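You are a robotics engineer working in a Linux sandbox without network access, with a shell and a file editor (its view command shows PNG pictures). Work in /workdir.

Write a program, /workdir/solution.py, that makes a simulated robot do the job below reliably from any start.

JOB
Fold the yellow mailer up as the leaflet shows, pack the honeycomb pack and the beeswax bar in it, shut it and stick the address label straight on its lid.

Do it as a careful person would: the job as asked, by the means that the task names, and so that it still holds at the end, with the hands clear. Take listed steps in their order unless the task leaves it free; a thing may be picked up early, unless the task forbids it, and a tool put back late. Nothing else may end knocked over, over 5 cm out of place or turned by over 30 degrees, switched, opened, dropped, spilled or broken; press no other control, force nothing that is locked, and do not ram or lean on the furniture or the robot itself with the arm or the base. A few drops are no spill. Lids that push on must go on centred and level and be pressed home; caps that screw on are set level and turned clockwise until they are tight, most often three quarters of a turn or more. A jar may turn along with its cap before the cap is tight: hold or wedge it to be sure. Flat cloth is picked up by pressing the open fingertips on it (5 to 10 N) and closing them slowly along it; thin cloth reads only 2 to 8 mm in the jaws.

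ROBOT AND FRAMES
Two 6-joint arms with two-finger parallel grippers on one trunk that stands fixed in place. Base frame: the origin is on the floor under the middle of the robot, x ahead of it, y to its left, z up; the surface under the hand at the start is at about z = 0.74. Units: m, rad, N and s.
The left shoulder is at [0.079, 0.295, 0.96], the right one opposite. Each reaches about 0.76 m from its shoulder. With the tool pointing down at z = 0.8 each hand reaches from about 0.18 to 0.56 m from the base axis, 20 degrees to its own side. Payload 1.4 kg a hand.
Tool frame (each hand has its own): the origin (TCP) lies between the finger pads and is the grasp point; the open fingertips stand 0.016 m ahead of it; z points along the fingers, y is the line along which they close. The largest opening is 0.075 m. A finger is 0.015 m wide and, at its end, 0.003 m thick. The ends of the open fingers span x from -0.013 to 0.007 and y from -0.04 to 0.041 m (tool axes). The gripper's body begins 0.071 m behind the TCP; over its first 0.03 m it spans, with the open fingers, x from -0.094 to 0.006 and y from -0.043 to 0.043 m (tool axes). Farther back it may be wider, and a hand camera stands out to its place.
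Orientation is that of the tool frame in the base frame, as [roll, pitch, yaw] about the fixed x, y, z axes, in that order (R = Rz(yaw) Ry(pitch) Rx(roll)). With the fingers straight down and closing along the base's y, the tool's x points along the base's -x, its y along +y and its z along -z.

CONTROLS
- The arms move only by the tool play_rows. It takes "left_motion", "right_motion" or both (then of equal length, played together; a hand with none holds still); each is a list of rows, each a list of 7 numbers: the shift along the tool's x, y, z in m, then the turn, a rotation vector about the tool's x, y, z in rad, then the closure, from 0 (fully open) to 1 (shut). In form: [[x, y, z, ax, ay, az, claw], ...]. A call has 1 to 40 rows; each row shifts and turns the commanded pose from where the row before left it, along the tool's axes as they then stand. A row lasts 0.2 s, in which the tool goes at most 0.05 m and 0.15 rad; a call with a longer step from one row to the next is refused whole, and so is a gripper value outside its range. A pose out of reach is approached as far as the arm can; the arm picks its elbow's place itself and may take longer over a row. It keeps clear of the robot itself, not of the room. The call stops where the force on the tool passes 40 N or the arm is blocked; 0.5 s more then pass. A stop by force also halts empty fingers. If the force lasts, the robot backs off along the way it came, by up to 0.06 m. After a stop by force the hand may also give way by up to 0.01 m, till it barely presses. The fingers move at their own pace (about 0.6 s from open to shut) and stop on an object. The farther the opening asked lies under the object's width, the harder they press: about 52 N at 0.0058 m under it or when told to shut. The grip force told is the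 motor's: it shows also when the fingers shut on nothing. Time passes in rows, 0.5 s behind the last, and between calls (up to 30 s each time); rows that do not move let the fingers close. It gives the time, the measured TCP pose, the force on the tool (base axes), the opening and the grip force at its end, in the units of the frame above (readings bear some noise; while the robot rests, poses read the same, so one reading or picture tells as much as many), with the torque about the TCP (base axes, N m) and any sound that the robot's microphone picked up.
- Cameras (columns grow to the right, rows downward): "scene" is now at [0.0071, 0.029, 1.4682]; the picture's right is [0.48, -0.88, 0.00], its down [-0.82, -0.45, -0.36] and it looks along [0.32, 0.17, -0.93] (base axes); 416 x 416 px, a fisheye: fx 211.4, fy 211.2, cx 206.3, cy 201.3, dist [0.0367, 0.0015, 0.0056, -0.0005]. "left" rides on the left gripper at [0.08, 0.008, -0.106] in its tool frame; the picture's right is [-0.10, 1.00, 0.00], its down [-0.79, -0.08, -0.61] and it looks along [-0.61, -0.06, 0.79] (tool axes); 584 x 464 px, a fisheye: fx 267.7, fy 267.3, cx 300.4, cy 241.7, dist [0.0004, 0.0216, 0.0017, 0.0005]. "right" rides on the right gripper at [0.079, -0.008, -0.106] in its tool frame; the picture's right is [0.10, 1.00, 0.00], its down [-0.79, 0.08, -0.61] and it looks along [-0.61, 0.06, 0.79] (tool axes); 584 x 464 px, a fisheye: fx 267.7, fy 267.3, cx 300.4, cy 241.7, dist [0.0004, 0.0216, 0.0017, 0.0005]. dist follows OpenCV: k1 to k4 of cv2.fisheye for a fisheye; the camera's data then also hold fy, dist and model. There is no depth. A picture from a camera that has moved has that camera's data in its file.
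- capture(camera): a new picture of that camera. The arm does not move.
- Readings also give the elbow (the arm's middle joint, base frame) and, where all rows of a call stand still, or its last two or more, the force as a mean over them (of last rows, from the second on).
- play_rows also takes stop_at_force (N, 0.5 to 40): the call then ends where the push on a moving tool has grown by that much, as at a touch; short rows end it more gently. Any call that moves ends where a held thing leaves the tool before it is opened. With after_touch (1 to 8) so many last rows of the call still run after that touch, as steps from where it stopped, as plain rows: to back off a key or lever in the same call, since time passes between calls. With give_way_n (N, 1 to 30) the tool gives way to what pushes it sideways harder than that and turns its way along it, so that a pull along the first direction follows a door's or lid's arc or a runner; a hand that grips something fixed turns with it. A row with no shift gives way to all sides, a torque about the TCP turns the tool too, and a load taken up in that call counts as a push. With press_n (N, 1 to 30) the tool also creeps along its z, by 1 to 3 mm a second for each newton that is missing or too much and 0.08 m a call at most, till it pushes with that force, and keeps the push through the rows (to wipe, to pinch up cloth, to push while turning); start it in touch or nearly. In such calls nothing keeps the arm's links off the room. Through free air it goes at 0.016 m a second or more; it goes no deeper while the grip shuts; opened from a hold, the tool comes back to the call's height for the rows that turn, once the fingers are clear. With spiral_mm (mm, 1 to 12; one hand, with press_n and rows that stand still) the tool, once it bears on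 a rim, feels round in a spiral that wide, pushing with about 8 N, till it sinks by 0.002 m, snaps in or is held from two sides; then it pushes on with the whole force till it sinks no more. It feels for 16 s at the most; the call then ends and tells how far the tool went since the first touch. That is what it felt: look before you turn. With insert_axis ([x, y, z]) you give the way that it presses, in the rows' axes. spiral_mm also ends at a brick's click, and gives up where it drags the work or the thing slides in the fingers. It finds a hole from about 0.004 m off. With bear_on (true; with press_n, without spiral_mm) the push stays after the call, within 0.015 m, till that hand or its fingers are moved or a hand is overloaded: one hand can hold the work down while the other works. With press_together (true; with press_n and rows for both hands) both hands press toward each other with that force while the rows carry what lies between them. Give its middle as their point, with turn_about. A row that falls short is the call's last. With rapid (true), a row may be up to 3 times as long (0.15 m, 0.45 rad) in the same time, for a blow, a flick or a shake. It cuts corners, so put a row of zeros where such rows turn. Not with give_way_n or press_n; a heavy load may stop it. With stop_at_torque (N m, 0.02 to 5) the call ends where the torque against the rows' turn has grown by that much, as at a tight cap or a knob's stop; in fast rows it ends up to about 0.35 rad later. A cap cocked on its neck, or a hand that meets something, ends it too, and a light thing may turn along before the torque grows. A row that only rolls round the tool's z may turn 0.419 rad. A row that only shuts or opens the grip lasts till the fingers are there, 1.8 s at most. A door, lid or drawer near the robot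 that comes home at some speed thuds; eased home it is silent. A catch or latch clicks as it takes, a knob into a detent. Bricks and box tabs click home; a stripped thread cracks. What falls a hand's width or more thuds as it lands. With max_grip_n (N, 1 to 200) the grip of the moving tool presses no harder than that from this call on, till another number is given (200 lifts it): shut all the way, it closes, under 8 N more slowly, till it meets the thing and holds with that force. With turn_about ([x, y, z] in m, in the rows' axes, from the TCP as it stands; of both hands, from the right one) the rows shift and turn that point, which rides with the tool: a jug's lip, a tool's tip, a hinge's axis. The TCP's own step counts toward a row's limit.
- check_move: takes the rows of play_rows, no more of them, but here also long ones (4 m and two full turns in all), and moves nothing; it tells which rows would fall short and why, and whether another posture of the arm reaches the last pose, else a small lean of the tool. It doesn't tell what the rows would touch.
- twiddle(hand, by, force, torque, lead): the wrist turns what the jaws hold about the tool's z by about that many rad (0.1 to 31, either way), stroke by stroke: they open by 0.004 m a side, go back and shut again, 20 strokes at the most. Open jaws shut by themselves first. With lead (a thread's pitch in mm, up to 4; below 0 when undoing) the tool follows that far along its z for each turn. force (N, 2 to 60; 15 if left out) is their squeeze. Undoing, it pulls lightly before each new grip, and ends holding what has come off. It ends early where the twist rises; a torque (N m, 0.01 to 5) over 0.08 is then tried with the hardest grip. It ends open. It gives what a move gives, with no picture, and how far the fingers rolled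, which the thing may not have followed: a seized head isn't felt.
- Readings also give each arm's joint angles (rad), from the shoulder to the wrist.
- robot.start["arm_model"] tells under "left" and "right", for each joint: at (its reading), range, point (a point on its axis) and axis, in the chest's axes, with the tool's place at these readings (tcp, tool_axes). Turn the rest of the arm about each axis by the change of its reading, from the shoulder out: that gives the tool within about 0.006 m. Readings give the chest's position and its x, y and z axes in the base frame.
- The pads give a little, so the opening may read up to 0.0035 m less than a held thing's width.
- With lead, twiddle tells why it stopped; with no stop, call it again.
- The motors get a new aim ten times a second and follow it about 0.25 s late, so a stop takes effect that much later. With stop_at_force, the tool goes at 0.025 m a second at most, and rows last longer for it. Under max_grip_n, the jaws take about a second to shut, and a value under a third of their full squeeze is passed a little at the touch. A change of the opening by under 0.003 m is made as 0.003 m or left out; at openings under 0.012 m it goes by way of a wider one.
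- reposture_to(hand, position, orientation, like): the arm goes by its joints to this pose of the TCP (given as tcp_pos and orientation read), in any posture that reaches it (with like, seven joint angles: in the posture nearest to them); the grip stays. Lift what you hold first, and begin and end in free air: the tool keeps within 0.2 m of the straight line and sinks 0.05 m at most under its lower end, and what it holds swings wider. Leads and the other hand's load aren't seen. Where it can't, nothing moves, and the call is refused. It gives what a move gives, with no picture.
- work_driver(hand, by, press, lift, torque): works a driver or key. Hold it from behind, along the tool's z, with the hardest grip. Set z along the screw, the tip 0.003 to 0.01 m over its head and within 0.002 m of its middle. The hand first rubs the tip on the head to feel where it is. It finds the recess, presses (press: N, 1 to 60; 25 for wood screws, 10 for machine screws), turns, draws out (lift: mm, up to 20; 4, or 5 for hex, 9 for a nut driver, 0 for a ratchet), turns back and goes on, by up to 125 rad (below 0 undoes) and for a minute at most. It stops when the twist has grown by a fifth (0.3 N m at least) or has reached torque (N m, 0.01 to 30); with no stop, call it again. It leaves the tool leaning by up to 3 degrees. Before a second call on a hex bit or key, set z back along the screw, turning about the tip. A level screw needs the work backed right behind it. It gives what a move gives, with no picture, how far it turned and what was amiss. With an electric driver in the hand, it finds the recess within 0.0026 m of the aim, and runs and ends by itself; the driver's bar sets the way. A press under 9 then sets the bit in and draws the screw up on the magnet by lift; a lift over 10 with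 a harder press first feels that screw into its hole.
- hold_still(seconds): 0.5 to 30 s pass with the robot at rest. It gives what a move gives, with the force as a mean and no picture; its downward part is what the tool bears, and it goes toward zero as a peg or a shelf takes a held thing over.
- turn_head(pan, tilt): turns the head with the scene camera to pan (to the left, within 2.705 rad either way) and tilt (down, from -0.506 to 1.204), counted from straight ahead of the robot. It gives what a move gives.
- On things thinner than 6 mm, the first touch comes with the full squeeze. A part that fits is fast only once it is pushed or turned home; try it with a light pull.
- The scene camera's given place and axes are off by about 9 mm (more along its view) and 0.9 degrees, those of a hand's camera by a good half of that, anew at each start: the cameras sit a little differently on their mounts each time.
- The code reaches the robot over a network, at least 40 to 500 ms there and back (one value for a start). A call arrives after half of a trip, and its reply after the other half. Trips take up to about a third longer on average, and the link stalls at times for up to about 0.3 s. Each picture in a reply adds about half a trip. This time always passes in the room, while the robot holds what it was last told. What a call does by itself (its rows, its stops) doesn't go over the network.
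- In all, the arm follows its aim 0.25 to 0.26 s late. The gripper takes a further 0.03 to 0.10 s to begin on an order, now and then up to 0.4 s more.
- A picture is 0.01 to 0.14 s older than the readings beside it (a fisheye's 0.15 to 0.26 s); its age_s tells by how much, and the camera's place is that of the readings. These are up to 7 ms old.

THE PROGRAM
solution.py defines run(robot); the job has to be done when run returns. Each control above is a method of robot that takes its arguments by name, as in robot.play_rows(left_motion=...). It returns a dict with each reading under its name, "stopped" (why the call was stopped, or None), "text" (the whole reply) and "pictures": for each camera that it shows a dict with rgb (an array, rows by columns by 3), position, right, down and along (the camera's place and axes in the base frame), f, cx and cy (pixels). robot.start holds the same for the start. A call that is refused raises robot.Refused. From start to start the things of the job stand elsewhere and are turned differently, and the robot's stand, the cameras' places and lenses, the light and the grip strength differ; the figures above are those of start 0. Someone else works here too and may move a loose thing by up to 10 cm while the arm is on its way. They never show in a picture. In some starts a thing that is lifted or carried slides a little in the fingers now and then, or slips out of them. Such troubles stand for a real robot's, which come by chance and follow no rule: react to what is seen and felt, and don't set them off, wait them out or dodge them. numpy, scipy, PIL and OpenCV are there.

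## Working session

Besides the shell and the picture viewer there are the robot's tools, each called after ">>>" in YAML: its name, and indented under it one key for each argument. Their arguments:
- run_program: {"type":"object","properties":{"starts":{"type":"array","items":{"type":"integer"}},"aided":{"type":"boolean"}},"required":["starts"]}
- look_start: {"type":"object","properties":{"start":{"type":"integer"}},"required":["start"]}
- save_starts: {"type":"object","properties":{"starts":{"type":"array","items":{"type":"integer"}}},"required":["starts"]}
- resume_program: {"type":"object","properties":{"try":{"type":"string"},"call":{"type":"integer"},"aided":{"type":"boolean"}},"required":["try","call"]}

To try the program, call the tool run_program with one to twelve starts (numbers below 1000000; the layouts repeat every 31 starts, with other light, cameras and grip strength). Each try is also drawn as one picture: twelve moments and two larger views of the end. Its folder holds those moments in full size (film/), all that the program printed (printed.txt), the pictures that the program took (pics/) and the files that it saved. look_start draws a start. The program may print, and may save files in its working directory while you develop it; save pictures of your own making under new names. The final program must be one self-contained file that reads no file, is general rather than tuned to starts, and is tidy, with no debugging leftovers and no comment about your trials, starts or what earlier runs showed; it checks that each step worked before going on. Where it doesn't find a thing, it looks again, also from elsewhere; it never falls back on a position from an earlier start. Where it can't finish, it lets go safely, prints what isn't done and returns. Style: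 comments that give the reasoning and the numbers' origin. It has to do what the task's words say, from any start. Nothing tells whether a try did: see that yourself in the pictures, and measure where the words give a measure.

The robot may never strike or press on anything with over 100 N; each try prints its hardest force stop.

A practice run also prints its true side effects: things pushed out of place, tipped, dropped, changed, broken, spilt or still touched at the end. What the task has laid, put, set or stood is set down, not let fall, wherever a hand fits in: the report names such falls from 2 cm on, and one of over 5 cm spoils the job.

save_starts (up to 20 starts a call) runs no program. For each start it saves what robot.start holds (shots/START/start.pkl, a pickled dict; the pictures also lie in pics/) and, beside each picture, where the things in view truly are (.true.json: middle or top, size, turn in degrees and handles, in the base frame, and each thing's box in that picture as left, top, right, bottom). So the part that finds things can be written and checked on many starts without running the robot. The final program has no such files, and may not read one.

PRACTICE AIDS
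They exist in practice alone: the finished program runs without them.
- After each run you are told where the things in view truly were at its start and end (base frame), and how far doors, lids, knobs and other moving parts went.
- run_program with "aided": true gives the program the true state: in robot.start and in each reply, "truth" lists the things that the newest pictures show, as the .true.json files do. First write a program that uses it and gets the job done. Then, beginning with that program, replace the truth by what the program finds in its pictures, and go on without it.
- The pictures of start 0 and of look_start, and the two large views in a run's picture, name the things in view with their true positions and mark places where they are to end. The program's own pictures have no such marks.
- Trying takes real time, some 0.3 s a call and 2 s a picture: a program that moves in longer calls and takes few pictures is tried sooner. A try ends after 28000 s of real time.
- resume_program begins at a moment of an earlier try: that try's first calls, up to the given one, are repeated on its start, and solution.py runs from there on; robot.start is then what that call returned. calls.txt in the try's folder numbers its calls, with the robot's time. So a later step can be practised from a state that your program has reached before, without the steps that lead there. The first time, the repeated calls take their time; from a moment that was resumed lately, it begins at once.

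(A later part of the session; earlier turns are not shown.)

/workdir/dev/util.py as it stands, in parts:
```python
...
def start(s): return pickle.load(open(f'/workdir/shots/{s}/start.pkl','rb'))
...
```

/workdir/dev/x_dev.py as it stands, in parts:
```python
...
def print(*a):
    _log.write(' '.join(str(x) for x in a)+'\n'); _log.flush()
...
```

>>> run_program:
  starts: [1000,1001,1002,1003,1004,1005,1006,1007,1008,1009,1010,1011]
  aided: false

```text
start 1000: the program ran to its end; ended at 574 s after 278 calls; force stops 0; side effects: none; picture: runs/069_start1000/film.png
truly, at the start (base frame, m): yellow mailer middle [0.394, 0.112, 0.741], turned 117.0 degrees; honeycomb pack middle [0.553, 0.401, 0.753], turned 6.0 degrees; yellow mailer inside top [0.39, 0.11, 0.743], turned 117.0 degrees; beeswax bar middle [0.4, 0.381, 0.75], turned -61.0 degrees; address label middle [0.326, -0.195, 0.815], turned -73.0 degrees; yellow mailer lid middle [0.238, 0.034, 0.741], turned to -0.0 degrees (shut 90.0, open 0.0); yellow mailer left lid wing middle [0.285, -0.064, 0.741], turned to 0.0 degrees (shut 90.0, open 0.0); yellow mailer back wall middle [0.315, 0.073, 0.741], turned to -0.0 degrees (shut 90.0, open 0.0); yellow mailer left back ear middle [0.37, -0.035, 0.741], turned to 0.0 degrees (shut 90.0, open 0.0); yellow mailer tuck flap middle [0.164, -0.003, 0.741], turned to -0.0 degrees (shut 90.0, open 0.0); label feeder middle [0.367, -0.182, 0.777], turned -73.0 degrees; yellow mailer right lid wing middle [0.188, 0.13, 0.741], turned to 0.0 degrees (shut 90.0, open 0.0); yellow mailer left outer wall middle [0.451, -0.002, 0.741], turned to -0.0 degrees (shut 90.0, open 0.0); yellow mailer right back ear middle [0.262, 0.181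, 0.741], turned to 0.0 degrees (shut 90.0, open 0.0); yellow mailer left wall top middle [0.465, -0.031, 0.741], turned to 0.0 degrees (shut 90.0, open 0.0); yellow mailer left inner wall middle [0.48, -0.059, 0.741], turned to 0.0 degrees (shut 90.0, open 0.0)
truly, at the end (base frame, m): yellow mailer middle [0.388, 0.123, 0.742], turned -89.0 degrees; honeycomb pack middle [0.427, 0.492, 0.753], turned 28.0 degrees; yellow mailer inside top [0.392, 0.124, 0.743], turned -89.0 degrees; beeswax bar middle [0.353, 0.579, 0.75], turned 43.0 degrees; address label middle [0.326, -0.195, 0.815], turned -73.0 degrees; yellow mailer left inner wall middle [0.386, 0.315, 0.742], turned to 0.1 degrees (shut 90.0, open 0.0); yellow mailer left front ear middle [0.3, 0.243, 0.742], turned to 0.2 degrees (shut 90.0, open 0.0); yellow mailer left wall top middle [0.386, 0.283, 0.742], turned to -0.1 degrees (shut 90.0, open 0.0); yellow mailer left outer wall middle [0.386, 0.251, 0.742], turned to 0.0 degrees (shut 90.0, open 0.0); label feeder middle [0.367, -0.182, 0.777], turned -73.0 degrees
truly, parts that move: yellow mailer lid turns from 90 (shut) to 0 (open) degrees: -0 at the start, -0 to -0 on the way, -0 at the end; yellow mailer left lid wing turns from 90 (shut) to 0 (open) degrees: 0 at the start, 0 to 0.3 on the way, 0.3 at the end; yellow mailer back wall turns from 90 (shut) to 0 (open) degrees: -0 at the start, -0 to -0 on the way, -0 at the end; yellow mailer left back ear turns from 90 (shut) to 0 (open) degrees: 0 at the start, 0 to 0.3 on the way, 0.3 at the end; yellow mailer tuck flap turns from 90 (shut) to 0 (open) degrees: -0 at the start, -0 to 0.3 on the way, 0.3 at the end; yellow mailer right lid wing turns from 90 (shut) to 0 (open) degrees: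 0 at the start, 0 to 0.4 on the way, 0.2 at the end; yellow mailer left outer wall turns from 90 (shut) to 0 (open) degrees: -0 at the start, -0 to 0.1 on the way, 0 at the end; yellow mailer right back ear turns from 90 (shut) to 0 (open) degrees: 0 at the start, 0 to 152.2 on the way, 90 at the end
Stopped: a hand does not get there. Not done: fold the front wall; fold the left front ear; fold the left back ear; fold the right front ear; raise the back wall and lock the left side; lock the right side; press the sides home; pack the goods; fold the wings; fold the tuck flap; shut the lid; turn the box for the label; stick the label on.

start 1001: the program ran to its end; ended at 1271 s after 560 calls; force stops 0; side effects: none; picture: runs/069_start1001/film.png
truly, at the start (base frame, m): yellow mailer middle [0.401, -0.023, 0.741], turned -131.0 degrees; honeycomb pack middle [0.389, 0.322, 0.753], turned -110.0 degrees; yellow mailer inside top [0.404, -0.026, 0.743], turned -131.0 degrees; beeswax bar middle [0.54, 0.26, 0.75], turned -31.0 degrees; address label middle [0.46, -0.429, 0.815], turned -55.0 degrees; yellow mailer right outer wall middle [0.318, -0.119, 0.741], turned to -0.0 degrees (shut 90.0, open 0.0); yellow mailer right wall top middle [0.296, -0.143, 0.741], turned to 0.0 degrees (shut 90.0, open 0.0); yellow mailer right front ear middle [0.256, -0.057, 0.741], turned to -0.0 degrees (shut 90.0, open 0.0); yellow mailer right inner wall middle [0.275, -0.167, 0.741], turned to 0.0 degrees (shut 90.0, open 0.0); yellow mailer right back ear middle [0.387, -0.171, 0.741], turned to 0.0 degrees (shut 90.0, open 0.0); yellow mailer front wall middle [0.335, 0.035, 0.741], turned to 0.0 degrees (shut 90.0, open 0.0); yellow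 mailer left front ear middle [0.416, 0.125, 0.741], turned to -0.0 degrees (shut 90.0, open 0.0); yellow mailer back wall middle [0.468, -0.081, 0.741], turned to -0.0 degrees (shut 90.0, open 0.0); yellow mailer right lid wing middle [0.462, -0.22, 0.741], turned to 0.0 degrees (shut 90.0, open 0.0); yellow mailer left outer wall middle [0.485, 0.073, 0.741], turned to -0.0 degrees (shut 90.0, open 0.0); yellow mailer left wall top middle [0.507, 0.097, 0.741], turned to 0.0 degrees (shut 90.0, open 0.0)
truly, at the end (base frame, m): yellow mailer middle [0.38, 0.064, 0.741], turned -49.0 degrees; address label middle [0.392, 0.051, 0.799], turned -46.0 degrees; label feeder middle [0.495, -0.404, 0.777], turned -55.0 degrees; suction nozzle middle [0.45, 0.816, 0.765], turned -90.0 degrees; yellow mailer left wall top middle [0.318, 0.137, 0.799], turned to 93.0 degrees (shut 90.0, open 0.0); yellow mailer left outer wall middle [0.316, 0.139, 0.771], turned to 89.5 degrees (shut 90.0, open 0.0)
truly, parts that move: yellow mailer right outer wall turns from 90 (shut) to 0 (open) degrees: -0 at the start, -0 to 90.4 on the way, 89.5 at the end; yellow mailer right wall top turns from 90 (shut) to 0 (open) degrees: 0 at the start, 0 to 99.3 on the way, 92.6 at the end; yellow mailer right front ear turns from 90 (shut) to 0 (open) degrees: -0 at the start, -25.3 to 154.7 on the way, 89.6 at the end; yellow mailer right inner wall turns from 90 (shut) to 0 (open) degrees: 0 at the start, 0 to 107.9 on the way, 86.6 at the end; yellow mailer right back ear turns from 90 (shut) to 0 (open) degrees: 0 at the start, 0 to 152.6 on the way, 89.5 at the end; yellow mailer front wall turns from 90 (shut) to 0 (open) degrees: 0 at the start, 0 to 145.4 on the way, 89.3 at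 the end; yellow mailer left front ear turns from 90 (shut) to 0 (open) degrees: -0 at the start, -25.3 to 155.4 on the way, 89.6 at the end; yellow mailer back wall turns from 90 (shut) to 0 (open) degrees: -0 at the start, -0.1 to 91.3 on the way, 91.1 at the end
The mailer is folded, packed, shut and labelled.

start 1002: the program ran to its end; ended at 1240 s after 570 calls; force stops 0; side effects: none; picture: runs/069_start1002/film.png
truly, at the start (base frame, m): yellow mailer middle [0.377, 0.179, 0.741], turned -81.0 degrees; honeycomb pack middle [0.388, 0.483, 0.753], turned -52.0 degrees; yellow mailer inside top [0.381, 0.18, 0.743], turned -81.0 degrees; beeswax bar middle [0.497, 0.451, 0.75], turned 52.0 degrees; address label middle [0.386, -0.244, 0.815], turned -74.0 degrees; yellow mailer left wall top middle [0.352, 0.337, 0.741], turned to 0.0 degrees (shut 90.0, open 0.0); yellow mailer left outer wall middle [0.357, 0.305, 0.741], turned to -0.0 degrees (shut 90.0, open 0.0); yellow mailer left inner wall middle [0.347, 0.368, 0.741], turned to 0.0 degrees (shut 90.0, open 0.0); yellow mailer right front ear middle [0.311, 0.045, 0.741], turned to -0.0 degrees (shut 90.0, open 0.0); yellow mailer left front ear middle [0.272, 0.284, 0.741], turned to -0.0 degrees (shut 90.0, open 0.0); yellow mailer left back ear middle [0.443, 0.312, 0.741], turned to 0.0 degrees (shut 90.0, open 0.0); yellow mailer right wall top middle [0.403, 0.021, 0.741], turned to 0.0 degrees (shut 90.0, open 0.0); yellow mailer right outer wall middle [0.398, 0.053, 0.741], turned to -0.0 degrees (shut 90.0, open 0.0); yellow mailer right inner wall middle [0.408, -0.01, 0.741], turned to 0.0 degrees (shut 90.0, open 0.0); yellow mailer front wall middle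 [0.291, 0.165, 0.741], turned to 0.0 degrees (shut 90.0, open 0.0); yellow mailer back wall middle [0.464, 0.193, 0.741], turned to -0.0 degrees (shut 90.0, open 0.0)
truly, at the end (base frame, m): yellow mailer middle [0.382, 0.075, 0.741], turned -48.0 degrees; address label middle [0.396, 0.057, 0.799], turned -48.0 degrees; label feeder middle [0.427, -0.233, 0.777], turned -74.0 degrees; yellow mailer left wall top middle [0.318, 0.145, 0.799], turned to 93.1 degrees (shut 90.0, open 0.0); yellow mailer left outer wall middle [0.315, 0.148, 0.771], turned to 89.5 degrees (shut 90.0, open 0.0)
truly, parts that move: yellow mailer left wall top turns from 90 (shut) to 0 (open) degrees: 0 at the start, 0 to 99 on the way, 93.1 at the end; yellow mailer left outer wall turns from 90 (shut) to 0 (open) degrees: -0 at the start, -0 to 90.4 on the way, 89.5 at the end; yellow mailer left inner wall turns from 90 (shut) to 0 (open) degrees: 0 at the start, -0.1 to 109 on the way, 86.1 at the end; yellow mailer right front ear turns from 90 (shut) to 0 (open) degrees: -0 at the start, -28.3 to 155.9 on the way, 89.7 at the end; yellow mailer left front ear turns from 90 (shut) to 0 (open) degrees: -0 at the start, -28.3 to 155.7 on the way, 89.6 at the end; yellow mailer left back ear turns from 90 (shut) to 0 (open) degrees: 0 at the start, 0 to 152.3 on the way, 89.5 at the end; yellow mailer right wall top turns from 90 (shut) to 0 (open) degrees: 0 at the start, -0.8 to 98.7 on the way, 89.6 at the end; yellow mailer right outer wall turns from 90 (shut) to 0 (open) degrees: -0 at the start, -0 to 90.4 on the way, 89.5 at the end
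The mailer is folded, packed, shut and labelled.

start 1003: the program ran to its end; ended at 1269 s after 537 calls; force stops 0; side effects: none; picture: runs/069_start1003/film.png
truly, at the start (base frame, m): yellow mailer middle [0.444, -0.156, 0.741], turned -121.0 degrees; honeycomb pack middle [0.57, 0.262, 0.753], turned 104.0 degrees; yellow mailer inside top [0.448, -0.158, 0.743], turned -121.0 degrees; beeswax bar middle [0.428, 0.095, 0.75], turned 24.0 degrees; address label middle [0.473, -0.472, 0.815], turned -70.0 degrees; yellow mailer right front ear middle [0.308, -0.216, 0.741], turned to -0.0 degrees (shut 90.0, open 0.0); yellow mailer right outer wall middle [0.379, -0.266, 0.741], turned to -0.0 degrees (shut 90.0, open 0.0); yellow mailer right wall top middle [0.362, -0.293, 0.741], turned to 0.0 degrees (shut 90.0, open 0.0); yellow mailer right inner wall middle [0.346, -0.321, 0.741], turned to 0.0 degrees (shut 90.0, open 0.0); yellow mailer front wall middle [0.369, -0.111, 0.741], turned to 0.0 degrees (shut 90.0, open 0.0); yellow mailer right back ear middle [0.456, -0.305, 0.741], turned to 0.0 degrees (shut 90.0, open 0.0); yellow mailer back wall middle [0.52, -0.201, 0.741], turned to -0.0 degrees (shut 90.0, open 0.0); yellow mailer left front ear middle [0.432, -0.008, 0.741], turned to -0.0 degrees (shut 90.0, open 0.0); yellow mailer right lid wing middle [0.539, -0.339, 0.741], turned to 0.0 degrees (shut 90.0, open 0.0); yellow mailer left outer wall middle [0.509, -0.047, 0.741], turned to -0.0 degrees (shut 90.0, open 0.0); yellow mailer lid middle [0.594, -0.246, 0.741], turned to -0.0 degrees (shut 90.0, open 0.0)
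truly, at the end (base frame, m): yellow mailer middle [0.411, 0.063, 0.741], turned -50.0 degrees; address label middle [0.425, 0.044, 0.799], turned -51.0 degrees; label feeder middle [0.513, -0.457, 0.777], turned -70.0 degrees; suction nozzle middle [0.5, 0.766, 0.765], turned -90.0 degrees; yellow mailer left wall top middle [0.35, 0.136, 0.799], turned to 91.7 degrees (shut 90.0, open 0.0); yellow mailer left outer wall middle [0.348, 0.138, 0.771], turned to 89.5 degrees (shut 90.0, open 0.0)
truly, parts that move: yellow mailer right front ear turns from 90 (shut) to 0 (open) degrees: -0 at the start, -24.6 to 155.2 on the way, 89.6 at the end; yellow mailer right outer wall turns from 90 (shut) to 0 (open) degrees: -0 at the start, -0 to 90.4 on the way, 89.5 at the end; yellow mailer right wall top turns from 90 (shut) to 0 (open) degrees: 0 at the start, 0 to 99.3 on the way, 91.6 at the end; yellow mailer right inner wall turns from 90 (shut) to 0 (open) degrees: 0 at the start, 0 to 106.3 on the way, 87.6 at the end; yellow mailer front wall turns from 90 (shut) to 0 (open) degrees: 0 at the start, -0.1 to 145.2 on the way, 89.3 at the end; yellow mailer right back ear turns from 90 (shut) to 0 (open) degrees: 0 at the start, 0 to 154.8 on the way, 89.5 at the end; yellow mailer back wall turns from 90 (shut) to 0 (open) degrees: -0 at the start, -0.4 to 91.3 on the way, 91.1 at the end; yellow mailer left front ear turns from 90 (shut) to 0 (open) degrees: -0 at the start, -24.6 to 155.8 on the way, 89.6 at the end
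The mailer is folded, packed, shut and labelled.

start 1004: the program ran to its end; ended at 1202 s after 527 calls; force stops 0; side effects: none; picture: runs/069_start1004/film.png
truly, at the start (base frame, m): yellow mailer middle [0.356, 0.136, 0.741], turned -58.0 degrees; honeycomb pack middle [0.311, 0.542, 0.753], turned -85.0 degrees; yellow mailer inside top [0.359, 0.138, 0.743], turned -58.0 degrees; beeswax bar middle [0.411, 0.404, 0.75], turned -101.0 degrees; address label middle [0.348, -0.255, 0.815], turned -64.0 degrees; yellow mailer right front ear middle [0.347, -0.012, 0.741], turned to -0.0 degrees (shut 90.0, open 0.0); yellow mailer front wall middle [0.281, 0.09, 0.741], turned to 0.0 degrees (shut 90.0, open 0.0); yellow mailer left inner wall middle [0.253, 0.298, 0.741], turned to 0.0 degrees (shut 90.0, open 0.0); yellow mailer left wall top middle [0.27, 0.272, 0.741], turned to 0.0 degrees (shut 90.0, open 0.0); yellow mailer left back ear middle [0.364, 0.285, 0.741], turned to 0.0 degrees (shut 90.0, open 0.0); yellow mailer right outer wall middle [0.423, 0.028, 0.741], turned to -0.0 degrees (shut 90.0, open 0.0); yellow mailer left outer wall middle [0.288, 0.244, 0.741], turned to -0.0 degrees (shut 90.0, open 0.0); yellow mailer right wall top middle [0.441, 0.001, 0.741], turned to 0.0 degrees (shut 90.0, open 0.0); yellow mailer left lid wing middle [0.446, 0.322, 0.741], turned to 0.0 degrees (shut 90.0, open 0.0); yellow mailer right inner wall middle [0.458, -0.026, 0.741], turned to 0.0 degrees (shut 90.0, open 0.0); yellow mailer left front ear middle [0.218, 0.192, 0.741], turned to -0.0 degrees (shut 90.0, open 0.0)
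truly, at the end (base frame, m): yellow mailer middle [0.396, 0.058, 0.741], turned -48.0 degrees; address label middle [0.407, 0.044, 0.799], turned -46.0 degrees; label feeder middle [0.386, -0.236, 0.777], turned -64.0 degrees; fuel cartridge middle [0.43, -0.85, 0.805], turned -90.0 degrees; yellow mailer left wall top middle [0.332, 0.129, 0.799], turned to 91.0 degrees (shut 90.0, open 0.0); yellow mailer left outer wall middle [0.33, 0.131, 0.771], turned to 89.5 degrees (shut 90.0, open 0.0)
truly, parts that move: yellow mailer right front ear turns from 90 (shut) to 0 (open) degrees: -0 at the start, -27.8 to 155 on the way, 89.6 at the end; yellow mailer front wall turns from 90 (shut) to 0 (open) degrees: 0 at the start, 0 to 146.3 on the way, 89.4 at the end; yellow mailer left inner wall turns from 90 (shut) to 0 (open) degrees: 0 at the start, 0 to 111.2 on the way, 88.3 at the end; yellow mailer left wall top turns from 90 (shut) to 0 (open) degrees: 0 at the start, 0 to 99.2 on the way, 91 at the end; yellow mailer left back ear turns from 90 (shut) to 0 (open) degrees: 0 at the start, 0 to 151.2 on the way, 89.5 at the end; yellow mailer right outer wall turns from 90 (shut) to 0 (open) degrees: -0 at the start, -0 to 90.4 on the way, 89.5 at the end; yellow mailer left outer wall turns from 90 (shut) to 0 (open) degrees: -0 at the start, -0 to 90.4 on the way, 89.5 at the end; yellow mailer right wall top turns from 90 (shut) to 0 (open) degrees: 0 at the start, -0.8 to 98.4 on the way, 92.7 at the end
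The mailer is folded, packed, shut and labelled.

start 1005: the program ran to its end; ended at 1157 s after 519 calls; force stops 0; side effects: none; picture: runs/069_start1005/film.png
truly, at the start (base frame, m): yellow mailer middle [0.365, 0.019, 0.741], turned -85.0 degrees; honeycomb pack middle [0.504, 0.275, 0.753], turned 177.0 degrees; yellow mailer inside top [0.369, 0.02, 0.743], turned -85.0 degrees; beeswax bar middle [0.482, 0.368, 0.75], turned 90.0 degrees; address label middle [0.419, -0.299, 0.815], turned -80.0 degrees; yellow mailer left inner wall middle [0.348, 0.21, 0.741], turned to 0.0 degrees (shut 90.0, open 0.0); yellow mailer left wall top middle [0.35, 0.179, 0.741], turned to 0.0 degrees (shut 90.0, open 0.0); yellow mailer left outer wall middle [0.353, 0.146, 0.741], turned to -0.0 degrees (shut 90.0, open 0.0); label feeder middle [0.462, -0.291, 0.777], turned -80.0 degrees; yellow mailer left back ear middle [0.44, 0.148, 0.741], turned to 0.0 degrees (shut 90.0, open 0.0); yellow mailer left front ear middle [0.268, 0.132, 0.741], turned to -0.0 degrees (shut 90.0, open 0.0); yellow mailer left lid wing middle [0.53, 0.143, 0.741], turned to 0.0 degrees (shut 90.0, open 0.0); yellow mailer back wall middle [0.453, 0.027, 0.741], turned to -0.0 degrees (shut 90.0, open 0.0); yellow mailer front wall middle [0.277, 0.011, 0.741], turned to 0.0 degrees (shut 90.0, open 0.0); yellow mailer right inner wall middle [0.382, -0.172, 0.741], turned to 0.0 degrees (shut 90.0, open 0.0); mailer leaflet middle [0.699, 0.353, 0.873], turned -95.0 degrees
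truly, at the end (base frame, m): yellow mailer middle [0.395, 0.061, 0.741], turned -50.0 degrees; address label middle [0.408, 0.045, 0.799], turned -51.0 degrees; label feeder middle [0.462, -0.291, 0.777], turned -80.0 degrees; yellow mailer left wall top middle [0.334, 0.135, 0.8], turned to 89.9 degrees (shut 90.0, open 0.0); yellow mailer left outer wall middle [0.332, 0.137, 0.771], turned to 89.5 degrees (shut 90.0, open 0.0)
truly, parts that move: yellow mailer left inner wall turns from 90 (shut) to 0 (open) degrees: 0 at the start, 0 to 103.1 on the way, 89.4 at the end; yellow mailer left wall top turns from 90 (shut) to 0 (open) degrees: 0 at the start, -0.3 to 99 on the way, 89.9 at the end; yellow mailer left outer wall turns from 90 (shut) to 0 (open) degrees: -0 at the start, -0 to 90.4 on the way, 89.5 at the end; yellow mailer left back ear turns from 90 (shut) to 0 (open) degrees: 0 at the start, 0 to 151.8 on the way, 89.5 at the end; yellow mailer left front ear turns from 90 (shut) to 0 (open) degrees: -0 at the start, -20.3 to 155 on the way, 89.6 at the end; yellow mailer left lid wing turns from 90 (shut) to 0 (open) degrees: 0 at the start, 0 to 165.3 on the way, 96 at the end; yellow mailer back wall turns from 90 (shut) to 0 (open) degrees: -0 at the start, -0 to 91.3 on the way, 91.1 at the end; yellow mailer front wall turns from 90 (shut) to 0 (open) degrees: 0 at the start, 0 to 143.6 on the way, 89.3 at the end
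The mailer is folded, packed, shut and labelled.

start 1006: the program ran to its end; ended at 1302 s after 559 calls; force stops 0; side effects: none; picture: runs/069_start1006/film.png
truly, at the start (base frame, m): yellow mailer middle [0.536, 0.094, 0.741], turned 147.0 degrees; honeycomb pack middle [0.409, 0.365, 0.753], turned -75.0 degrees; yellow mailer inside top [0.534, 0.09, 0.743], turned 147.0 degrees; beeswax bar middle [0.517, 0.376, 0.75], turned 18.0 degrees; address label middle [0.581, -0.204, 0.815], turned -89.0 degrees; yellow mailer right inner wall middle [0.376, 0.199, 0.741], turned to 0.0 degrees (shut 90.0, open 0.0); yellow mailer right wall top middle [0.402, 0.181, 0.741], turned to 0.0 degrees (shut 90.0, open 0.0); yellow mailer right outer wall middle [0.429, 0.164, 0.741], turned to -0.0 degrees (shut 90.0, open 0.0); yellow mailer right front ear middle [0.483, 0.233, 0.741], turned to -0.0 degrees (shut 90.0, open 0.0); yellow mailer right lid wing middle [0.349, 0.006, 0.741], turned to 0.0 degrees (shut 90.0, open 0.0); yellow mailer right back ear middle [0.387, 0.088, 0.741], turned to 0.0 degrees (shut 90.0, open 0.0); yellow mailer tuck flap middle [0.395, -0.121, 0.741], turned to -0.0 degrees (shut 90.0, open 0.0); yellow mailer lid middle [0.44, -0.052, 0.741], turned to -0.0 degrees (shut 90.0, open 0.0); yellow mailer front wall middle [0.584, 0.167, 0.741], turned to 0.0 degrees (shut 90.0, open 0.0); yellow mailer back wall middle [0.487, 0.02, 0.741], turned to -0.0 degrees (shut 90.0, open 0.0); yellow mailer left lid wing middle [0.53, -0.113, 0.741], turned to 0.0 degrees (shut 90.0, open 0.0)
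truly, at the end (base frame, m): yellow mailer middle [0.414, 0.074, 0.741], turned -49.0 degrees; address label middle [0.427, 0.056, 0.799], turned -50.0 degrees; yellow mailer left wall top middle [0.352, 0.146, 0.799], turned to 91.1 degrees (shut 90.0, open 0.0)
truly, parts that move: yellow mailer right inner wall turns from 90 (shut) to 0 (open) degrees: 0 at the start, 0 to 110.4 on the way, 86.4 at the end; yellow mailer right wall top turns from 90 (shut) to 0 (open) degrees: 0 at the start, -0.2 to 99.3 on the way, 92.8 at the end; yellow mailer right outer wall turns from 90 (shut) to 0 (open) degrees: -0 at the start, -0 to 90.4 on the way, 89.5 at the end; yellow mailer right front ear turns from 90 (shut) to 0 (open) degrees: -0 at the start, -25.2 to 156.3 on the way, 89.5 at the end; yellow mailer right lid wing turns from 90 (shut) to 0 (open) degrees: 0 at the start, 0 to 165 on the way, 95.9 at the end; yellow mailer right back ear turns from 90 (shut) to 0 (open) degrees: 0 at the start, 0 to 154.5 on the way, 89.5 at the end; yellow mailer tuck flap turns from 90 (shut) to 0 (open) degrees: -0 at the start, -0.1 to 120.1 on the way, 88.3 at the end; yellow mailer lid turns from 90 (shut) to 0 (open) degrees: -0 at the start, -0.5 to 91.2 on the way, 91.2 at the end
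The mailer is folded, packed, shut and labelled.

start 1007: the program ran to its end; ended at 1526 s after 561 calls; force stops 0; side effects: none; picture: runs/069_start1007/film.png
truly, at the start (base frame, m): yellow mailer middle [0.45, 0.047, 0.741], turned -153.0 degrees; honeycomb pack middle [0.371, 0.278, 0.753], turned -71.0 degrees; yellow mailer inside top [0.452, 0.043, 0.743], turned -153.0 degrees; beeswax bar middle [0.486, 0.274, 0.75], turned -111.0 degrees; address label middle [0.344, -0.415, 0.815], turned -104.0 degrees; yellow mailer right inner wall middle [0.28, -0.042, 0.741], turned to 0.0 degrees (shut 90.0, open 0.0); yellow mailer right wall top middle [0.308, -0.027, 0.741], turned to 0.0 degrees (shut 90.0, open 0.0); yellow mailer right outer wall middle [0.337, -0.012, 0.741], turned to -0.0 degrees (shut 90.0, open 0.0); yellow mailer right back ear middle [0.383, -0.086, 0.741], turned to 0.0 degrees (shut 90.0, open 0.0); yellow mailer right front ear middle [0.303, 0.068, 0.741], turned to -0.0 degrees (shut 90.0, open 0.0); yellow mailer front wall middle [0.41, 0.125, 0.741], turned to 0.0 degrees (shut 90.0, open 0.0); yellow mailer right lid wing middle [0.435, -0.159, 0.741], turned to 0.0 degrees (shut 90.0, open 0.0); yellow mailer back wall middle [0.491, -0.031, 0.741], turned to -0.0 degrees (shut 90.0, open 0.0); yellow mailer left front ear middle [0.518, 0.18, 0.741], turned to -0.0 degrees (shut 90.0, open 0.0); yellow mailer lid middle [0.531, -0.108, 0.741], turned to -0.0 degrees (shut 90.0, open 0.0); yellow mailer left outer wall middle [0.563, 0.106, 0.741], turned to -0.0 degrees (shut 90.0, open 0.0)
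truly, at the end (base frame, m): yellow mailer middle [0.392, 0.071, 0.741], turned -45.0 degrees; address label middle [0.407, 0.055, 0.799], turned -45.0 degrees; label feeder middle [0.385, -0.425, 0.777], turned -104.0 degrees; suction nozzle middle [0.4, 0.816, 0.765], turned -90.0 degrees; yellow mailer left wall top middle [0.325, 0.139, 0.799], turned to 92.9 degrees (shut 90.0, open 0.0); yellow mailer left outer wall middle [0.323, 0.141, 0.771], turned to 89.5 degrees (shut 90.0, open 0.0)
truly, parts that move: yellow mailer right inner wall turns from 90 (shut) to 0 (open) degrees: 0 at the start, 0 to 110.5 on the way, 85.4 at the end; yellow mailer right wall top turns from 90 (shut) to 0 (open) degrees: 0 at the start, -0.3 to 99.2 on the way, 93.9 at the end; yellow mailer right outer wall turns from 90 (shut) to 0 (open) degrees: -0 at the start, -0 to 90.5 on the way, 89.5 at the end; yellow mailer right back ear turns from 90 (shut) to 0 (open) degrees: 0 at the start, 0 to 153.9 on the way, 89.5 at the end; yellow mailer right front ear turns from 90 (shut) to 0 (open) degrees: -0 at the start, -27.1 to 155.8 on the way, 89.7 at the end; yellow mailer front wall turns from 90 (shut) to 0 (open) degrees: 0 at the start, 0 to 146 on the way, 89.3 at the end; yellow mailer right lid wing turns from 90 (shut) to 0 (open) degrees: 0 at the start, 0 to 166.4 on the way, 96.9 at the end; yellow mailer back wall turns from 90 (shut) to 0 (open) degrees: -0 at the start, -0 to 91.3 on the way, 91.1 at the end
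The mailer is folded, packed, shut and labelled.

start 1008: the program ran to its end; ended at 1183 s after 523 calls; force stops 0; side effects: none; picture: runs/069_start1008/film.png
truly, at the start (base frame, m): yellow mailer middle [0.417, 0.108, 0.741], turned -92.0 degrees; honeycomb pack middle [0.348, 0.468, 0.753], turned -18.0 degrees; yellow mailer inside top [0.421, 0.108, 0.743], turned -92.0 degrees; beeswax bar middle [0.59, 0.345, 0.75], turned -79.0 degrees; address label middle [0.539, -0.226, 0.815], turned -103.0 degrees; yellow mailer left front ear middle [0.335, 0.233, 0.741], turned to -0.0 degrees (shut 90.0, open 0.0); yellow mailer right front ear middle [0.325, -0.009, 0.741], turned to -0.0 degrees (shut 90.0, open 0.0); yellow mailer left outer wall middle [0.422, 0.236, 0.741], turned to -0.0 degrees (shut 90.0, open 0.0); yellow mailer left wall top middle [0.423, 0.268, 0.741], turned to 0.0 degrees (shut 90.0, open 0.0); yellow mailer left inner wall middle [0.425, 0.3, 0.741], turned to 0.0 degrees (shut 90.0, open 0.0); yellow mailer front wall middle [0.329, 0.112, 0.741], turned to 0.0 degrees (shut 90.0, open 0.0); yellow mailer right wall top middle [0.41, -0.051, 0.741], turned to 0.0 degrees (shut 90.0, open 0.0); yellow mailer right outer wall middle [0.411, -0.019, 0.741], turned to -0.0 degrees (shut 90.0, open 0.0); yellow mailer right inner wall middle [0.408, -0.083, 0.741], turned to 0.0 degrees (shut 90.0, open 0.0); yellow mailer left back ear middle [0.508, 0.226, 0.741], turned to 0.0 degrees (shut 90.0, open 0.0); yellow mailer right back ear middle [0.498, -0.016, 0.741], turned to 0.0 degrees (shut 90.0, open 0.0)
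truly, at the end (base frame, m): yellow mailer middle [0.393, 0.063, 0.741], turned -48.0 degrees; address label middle [0.408, 0.047, 0.799], turned -48.0 degrees; yellow mailer left wall top middle [0.328, 0.133, 0.799], turned to 90.6 degrees (shut 90.0, open 0.0); yellow mailer left outer wall middle [0.326, 0.136, 0.771], turned to 89.5 degrees (shut 90.0, open 0.0)
truly, parts that move: yellow mailer left front ear turns from 90 (shut) to 0 (open) degrees: -0 at the start, -27.9 to 155 on the way, 89.6 at the end; yellow mailer right front ear turns from 90 (shut) to 0 (open) degrees: -0 at the start, -27.9 to 155.8 on the way, 89.7 at the end; yellow mailer left outer wall turns from 90 (shut) to 0 (open) degrees: -0 at the start, -0 to 90.4 on the way, 89.5 at the end; yellow mailer left wall top turns from 90 (shut) to 0 (open) degrees: 0 at the start, -0.3 to 99.1 on the way, 90.6 at the end; yellow mailer left inner wall turns from 90 (shut) to 0 (open) degrees: 0 at the start, 0 to 111.8 on the way, 88.7 at the end; yellow mailer front wall turns from 90 (shut) to 0 (open) degrees: 0 at the start, 0 to 146.6 on the way, 89.3 at the end; yellow mailer right wall top turns from 90 (shut) to 0 (open) degrees: 0 at the start, 0 to 99.4 on the way, 89.9 at the end; yellow mailer right outer wall turns from 90 (shut) to 0 (open) degrees: -0 at the start, -0 to 90.4 on the way, 89.5 at the end
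The mailer is folded, packed, shut and labelled.

start 1009: the program ran to its end; ended at 1480 s after 562 calls; force stops 0; side effects: none; picture: runs/069_start1009/film.png
truly, at the start (base frame, m): yellow mailer middle [0.388, -0.061, 0.741], turned -41.0 degrees; honeycomb pack middle [0.314, 0.279, 0.753], turned -92.0 degrees; yellow mailer inside top [0.391, -0.058, 0.743], turned -41.0 degrees; beeswax bar middle [0.346, 0.413, 0.75], turned 11.0 degrees; address label middle [0.496, -0.328, 0.815], turned -62.0 degrees; yellow mailer left lid wing middle [0.423, 0.142, 0.741], turned to 0.0 degrees (shut 90.0, open 0.0); yellow mailer left back ear middle [0.355, 0.084, 0.741], turned to 0.0 degrees (shut 90.0, open 0.0); yellow mailer left front ear middle [0.24, -0.047, 0.741], turned to -0.0 degrees (shut 90.0, open 0.0); yellow mailer front wall middle [0.331, -0.127, 0.741], turned to 0.0 degrees (shut 90.0, open 0.0); yellow mailer left inner wall middle [0.244, 0.065, 0.741], turned to 0.0 degrees (shut 90.0, open 0.0); yellow mailer left wall top middle [0.268, 0.044, 0.741], turned to 0.0 degrees (shut 90.0, open 0.0); yellow mailer left outer wall middle [0.293, 0.023, 0.741], turned to -0.0 degrees (shut 90.0, open 0.0); yellow mailer lid middle [0.503, 0.07, 0.741], turned to -0.0 degrees (shut 90.0, open 0.0); yellow mailer back wall middle [0.447, 0.005, 0.741], turned to -0.0 degrees (shut 90.0, open 0.0); yellow mailer tuck flap middle [0.558, 0.132, 0.741], turned to -0.0 degrees (shut 90.0, open 0.0); yellow mailer right front ear middle [0.422, -0.206, 0.741], turned to -0.0 degrees (shut 90.0, open 0.0)
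truly, at the end (base frame, m): yellow mailer middle [0.389, 0.069, 0.741], turned -48.0 degrees; address label middle [0.402, 0.052, 0.799], turned -49.0 degrees; label feeder middle [0.534, -0.308, 0.777], turned -62.0 degrees; yellow mailer left wall top middle [0.326, 0.14, 0.799], turned to 91.4 degrees (shut 90.0, open 0.0); yellow mailer left outer wall middle [0.324, 0.142, 0.771], turned to 89.5 degrees (shut 90.0, open 0.0); suction nozzle middle [0.4, 0.866, 0.765], turned -90.0 degrees
truly, parts that move: yellow mailer left lid wing turns from 90 (shut) to 0 (open) degrees: 0 at the start, 0 to 166.9 on the way, 96.6 at the end; yellow mailer left back ear turns from 90 (shut) to 0 (open) degrees: 0 at the start, 0 to 149.8 on the way, 89.5 at the end; yellow mailer left front ear turns from 90 (shut) to 0 (open) degrees: -0 at the start, -25.4 to 155.9 on the way, 89.6 at the end; yellow mailer front wall turns from 90 (shut) to 0 (open) degrees: 0 at the start, 0 to 145.4 on the way, 89.3 at the end; yellow mailer left inner wall turns from 90 (shut) to 0 (open) degrees: 0 at the start, -0.1 to 108.3 on the way, 87.9 at the end; yellow mailer left wall top turns from 90 (shut) to 0 (open) degrees: 0 at the start, -0.4 to 97.2 on the way, 91.4 at the end; yellow mailer left outer wall turns from 90 (shut) to 0 (open) degrees: -0 at the start, -0 to 90.4 on the way, 89.5 at the end; yellow mailer lid turns from 90 (shut) to 0 (open) degrees: -0 at the start, -0.2 to 91.2 on the way, 91.2 at the end
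The mailer is folded, packed, shut and labelled.

start 1010: the program ran to its end; ended at 1285 s after 572 calls; force stops 1, the hardest at 41 N; side effects: none; picture: runs/069_start1010/film.png
truly, at the start (base frame, m): yellow mailer middle [0.406, 0.16, 0.741], turned 176.0 degrees; honeycomb pack middle [0.415, 0.564, 0.753], turned 133.0 degrees; yellow mailer inside top [0.405, 0.156, 0.743], turned 176.0 degrees; beeswax bar middle [0.582, 0.432, 0.75], turned -21.0 degrees; address label middle [0.368, -0.269, 0.815], turned -56.0 degrees; yellow mailer right lid wing middle [0.286, -0.009, 0.741], turned to 0.0 degrees (shut 90.0, open 0.0); yellow mailer right back ear middle [0.279, 0.081, 0.741], turned to 0.0 degrees (shut 90.0, open 0.0); yellow mailer lid middle [0.395, -0.014, 0.741], turned to -0.0 degrees (shut 90.0, open 0.0); yellow mailer tuck flap middle [0.389, -0.097, 0.741], turned to -0.0 degrees (shut 90.0, open 0.0); yellow mailer right front ear middle [0.29, 0.254, 0.741], turned to -0.0 degrees (shut 90.0, open 0.0); yellow mailer back wall middle [0.4, 0.072, 0.741], turned to -0.0 degrees (shut 90.0, open 0.0); yellow mailer right wall top middle [0.246, 0.17, 0.741], turned to -0.0 degrees (shut 90.0, open 0.0); yellow mailer right outer wall middle [0.278, 0.168, 0.741], turned to -0.0 degrees (shut 90.0, open 0.0); yellow mailer right inner wall middle [0.214, 0.172, 0.741], turned to -0.0 degrees (shut 90.0, open 0.0); yellow mailer front wall middle [0.411, 0.247, 0.741], turned to 0.0 degrees (shut 90.0, open 0.0); yellow mailer left lid wing middle [0.503, -0.022, 0.741], turned to 0.0 degrees (shut 90.0, open 0.0)
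truly, at the end (base frame, m): yellow mailer middle [0.409, 0.063, 0.741], turned -48.0 degrees; address label middle [0.422, 0.047, 0.799], turned -49.0 degrees; label feeder middle [0.404, -0.245, 0.777], turned -56.0 degrees; yellow mailer left wall top middle [0.346, 0.134, 0.8], turned to 89.3 degrees (shut 90.0, open 0.0); fuel cartridge middle [0.48, -0.85, 0.805], turned -90.0 degrees; yellow mailer left outer wall middle [0.343, 0.137, 0.771], turned to 89.5 degrees (shut 90.0, open 0.0)
truly, parts that move: yellow mailer right lid wing turns from 90 (shut) to 0 (open) degrees: 0 at the start, 0 to 166.5 on the way, 96.6 at the end; yellow mailer right back ear turns from 90 (shut) to 0 (open) degrees: 0 at the start, 0 to 150.8 on the way, 89.5 at the end; yellow mailer lid turns from 90 (shut) to 0 (open) degrees: -0 at the start, -1.4 to 91.2 on the way, 91.2 at the end; yellow mailer tuck flap turns from 90 (shut) to 0 (open) degrees: -0 at the start, -0.6 to 121.8 on the way, 88.3 at the end; yellow mailer right front ear turns from 90 (shut) to 0 (open) degrees: -0 at the start, -25 to 155.6 on the way, 89.5 at the end; yellow mailer back wall turns from 90 (shut) to 0 (open) degrees: -0 at the start, -0.1 to 91.3 on the way, 91.1 at the end; yellow mailer right wall top turns from 90 (shut) to 0 (open) degrees: -0 at the start, -0 to 99.1 on the way, 89.9 at the end; yellow mailer right outer wall turns from 90 (shut) to 0 (open) degrees: -0 at the start, -0 to 90.4 on the way, 89.5 at the end
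The mailer is folded, packed, shut and labelled.

start 1011: the program ran to its end; ended at 1096 s after 514 calls; force stops 0; side effects: none; picture: runs/069_start1011/film.png
truly, at the start (base frame, m): yellow mailer middle [0.447, -0.003, 0.741], turned -122.0 degrees; honeycomb pack middle [0.397, 0.328, 0.753], turned -115.0 degrees; yellow mailer inside top [0.45, -0.005, 0.743], turned -122.0 degrees; beeswax bar middle [0.617, 0.235, 0.75], turned 161.0 degrees; address label middle [0.382, -0.352, 0.815], turned -81.0 degrees; yellow mailer right inner wall middle [0.346, -0.166, 0.741], turned to 0.0 degrees (shut 90.0, open 0.0); yellow mailer right wall top middle [0.362, -0.138, 0.741], turned to 0.0 degrees (shut 90.0, open 0.0); yellow mailer right front ear middle [0.309, -0.06, 0.741], turned to -0.0 degrees (shut 90.0, open 0.0); yellow mailer right outer wall middle [0.379, -0.111, 0.741], turned to -0.0 degrees (shut 90.0, open 0.0); yellow mailer right back ear middle [0.457, -0.151, 0.741], turned to 0.0 degrees (shut 90.0, open 0.0); yellow mailer front wall middle [0.372, 0.044, 0.741], turned to 0.0 degrees (shut 90.0, open 0.0); yellow mailer left front ear middle [0.437, 0.146, 0.741], turned to -0.0 degrees (shut 90.0, open 0.0); label feeder middle [0.424, -0.345, 0.777], turned -81.0 degrees; yellow mailer back wall middle [0.522, -0.049, 0.741], turned to -0.0 degrees (shut 90.0, open 0.0); yellow mailer right lid wing middle [0.539, -0.187, 0.741], turned to 0.0 degrees (shut 90.0, open 0.0); yellow mailer left outer wall middle [0.514, 0.106, 0.741], turned to -0.0 degrees (shut 90.0, open 0.0)
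truly, at the end (base frame, m): yellow mailer middle [0.39, 0.06, 0.741], turned -50.0 degrees; address label middle [0.405, 0.041, 0.799], turned -51.0 degrees; label feeder middle [0.424, -0.345, 0.777], turned -81.0 degrees; yellow mailer left wall top middle [0.328, 0.132, 0.799], turned to 90.7 degrees (shut 90.0, open 0.0); yellow mailer left outer wall middle [0.326, 0.135, 0.771], turned to 89.5 degrees (shut 90.0, open 0.0)
truly, parts that move: yellow mailer right inner wall turns from 90 (shut) to 0 (open) degrees: 0 at the start, 0 to 110.8 on the way, 88.6 at the end; yellow mailer right wall top turns from 90 (shut) to 0 (open) degrees: 0 at the start, 0 to 99.3 on the way, 90.7 at the end; yellow mailer right front ear turns from 90 (shut) to 0 (open) degrees: -0 at the start, -24 to 155.4 on the way, 89.6 at the end; yellow mailer right outer wall turns from 90 (shut) to 0 (open) degrees: -0 at the start, -0 to 90.5 on the way, 89.5 at the end; yellow mailer right back ear turns from 90 (shut) to 0 (open) degrees: 0 at the start, 0 to 155.5 on the way, 89.5 at the end; yellow mailer front wall turns from 90 (shut) to 0 (open) degrees: 0 at the start, 0 to 145 on the way, 89.3 at the end; yellow mailer left front ear turns from 90 (shut) to 0 (open) degrees: -0 at the start, -24 to 155 on the way, 89.6 at the end; yellow mailer back wall turns from 90 (shut) to 0 (open) degrees: -0 at the start, -0.1 to 91.3 on the way, 91.1 at the end
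Trying again: a thing has slipped out of the fingers
The mailer is folded, packed, shut and labelled.
```

```bash
cd /workdir/runs/069_start1000; ls; ls pics | tail -5; wc -l calls.txt; tail -75 calls.txt | cut -c1-220 | head -60
```

```text
calls.txt
film
film.png
pics
printed.txt
solution.py
280_scene.png
282_scene.json
282_scene.png
310_scene.json
310_scene.png
278 calls.txt
204 457.2 s play_rows
205 458.3 s reposture_to
206 459.4 s reposture_to
207 460.6 s play_rows
208 462.5 s play_rows
209 463.6 s reposture_to
210 464.7 s reposture_to
211 465.9 s play_rows
212 467.8 s play_rows
213 468.9 s reposture_to
214 470.1 s reposture_to
215 471.2 s play_rows
216 473.1 s play_rows
217 474.3 s reposture_to
218 475.4 s reposture_to
219 479.6 s play_rows
220 480.0 s capture
221 487.0 s play_rows
222 487.4 s capture
223 490.0 s play_rows
224 491.3 s play_rows
225 493.5 s play_rows
226 494.6 s reposture_to
227 495.7 s reposture_to
228 496.8 s play_rows
229 498.9 s play_rows
230 500.1 s reposture_to
231 501.2 s reposture_to
232 502.4 s play_rows
233 504.3 s play_rows
234 505.4 s reposture_to
235 506.6 s reposture_to
236 507.8 s play_rows
237 509.7 s play_rows
238 510.8 s reposture_to
239 511.9 s reposture_to
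240 513.1 s play_rows
241 515.0 s play_rows
242 516.2 s reposture_to
243 517.3 s reposture_to
244 518.4 s play_rows
245 520.3 s play_rows
246 521.4 s reposture_to
247 522.6 s reposture_to
248 526.4 s play_rows
249 526.8 s capture
250 533.2 s play_rows
251 533.7 s capture
252 536.3 s play_rows
253 537.6 s play_rows
254 539.8 s play_rows
255 540.9 s reposture_to
256 542.1 s reposture_to
257 543.2 s play_rows
258 545.3 s play_rows
259 546.5 s reposture_to
260 547.6 s reposture_to
261 548.7 s play_rows
262 550.6 s play_rows
263 551.8 s reposture_to
```

View /workdir/runs/069_start1000/film.png

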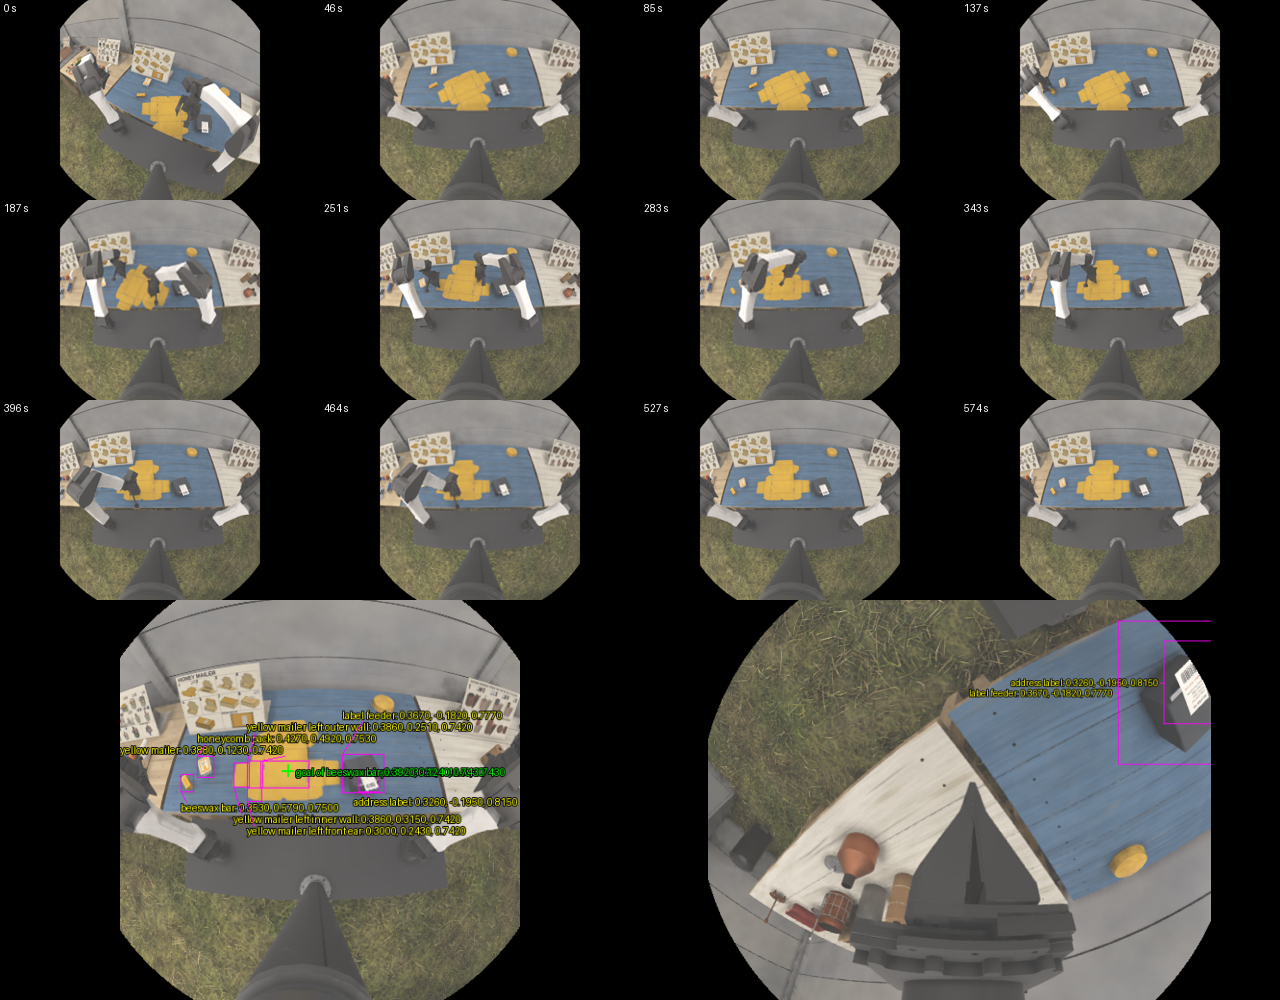

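```bash
cd /workdir; grep -n "reposture" runs/069_start1000/calls.txt | head -8; sed -n 155,172p runs/069_start1000/calls.txt; cat > solution.py <<'E'
def run(robot):
    print(robot.start["text"])
E
```

```text
1:1 1.0 s reposture_to
2:2 2.1 s reposture_to
168:168 402.0 s reposture_to
169:169 403.1 s reposture_to
172:172 407.6 s reposture_to
173:173 408.7 s reposture_to
176:176 412.9 s reposture_to
177:177 414.0 s reposture_to
155 364.1 s play_rows
156 367.1 s play_rows
157 375.0 s hold_still
158 376.9 s play_rows
159 378.0 s play_rows
160 380.3 s play_rows
161 384.0 s play_rows
162 390.1 s play_rows
163 390.5 s capture
164 395.7 s play_rows
165 396.1 s capture
166 398.7 s play_rows
167 400.9 s play_rows
168 402.0 s reposture_to
169 403.1 s reposture_to
170 404.3 s play_rows
171 406.4 s play_rows
172 407.6 s reposture_to
```

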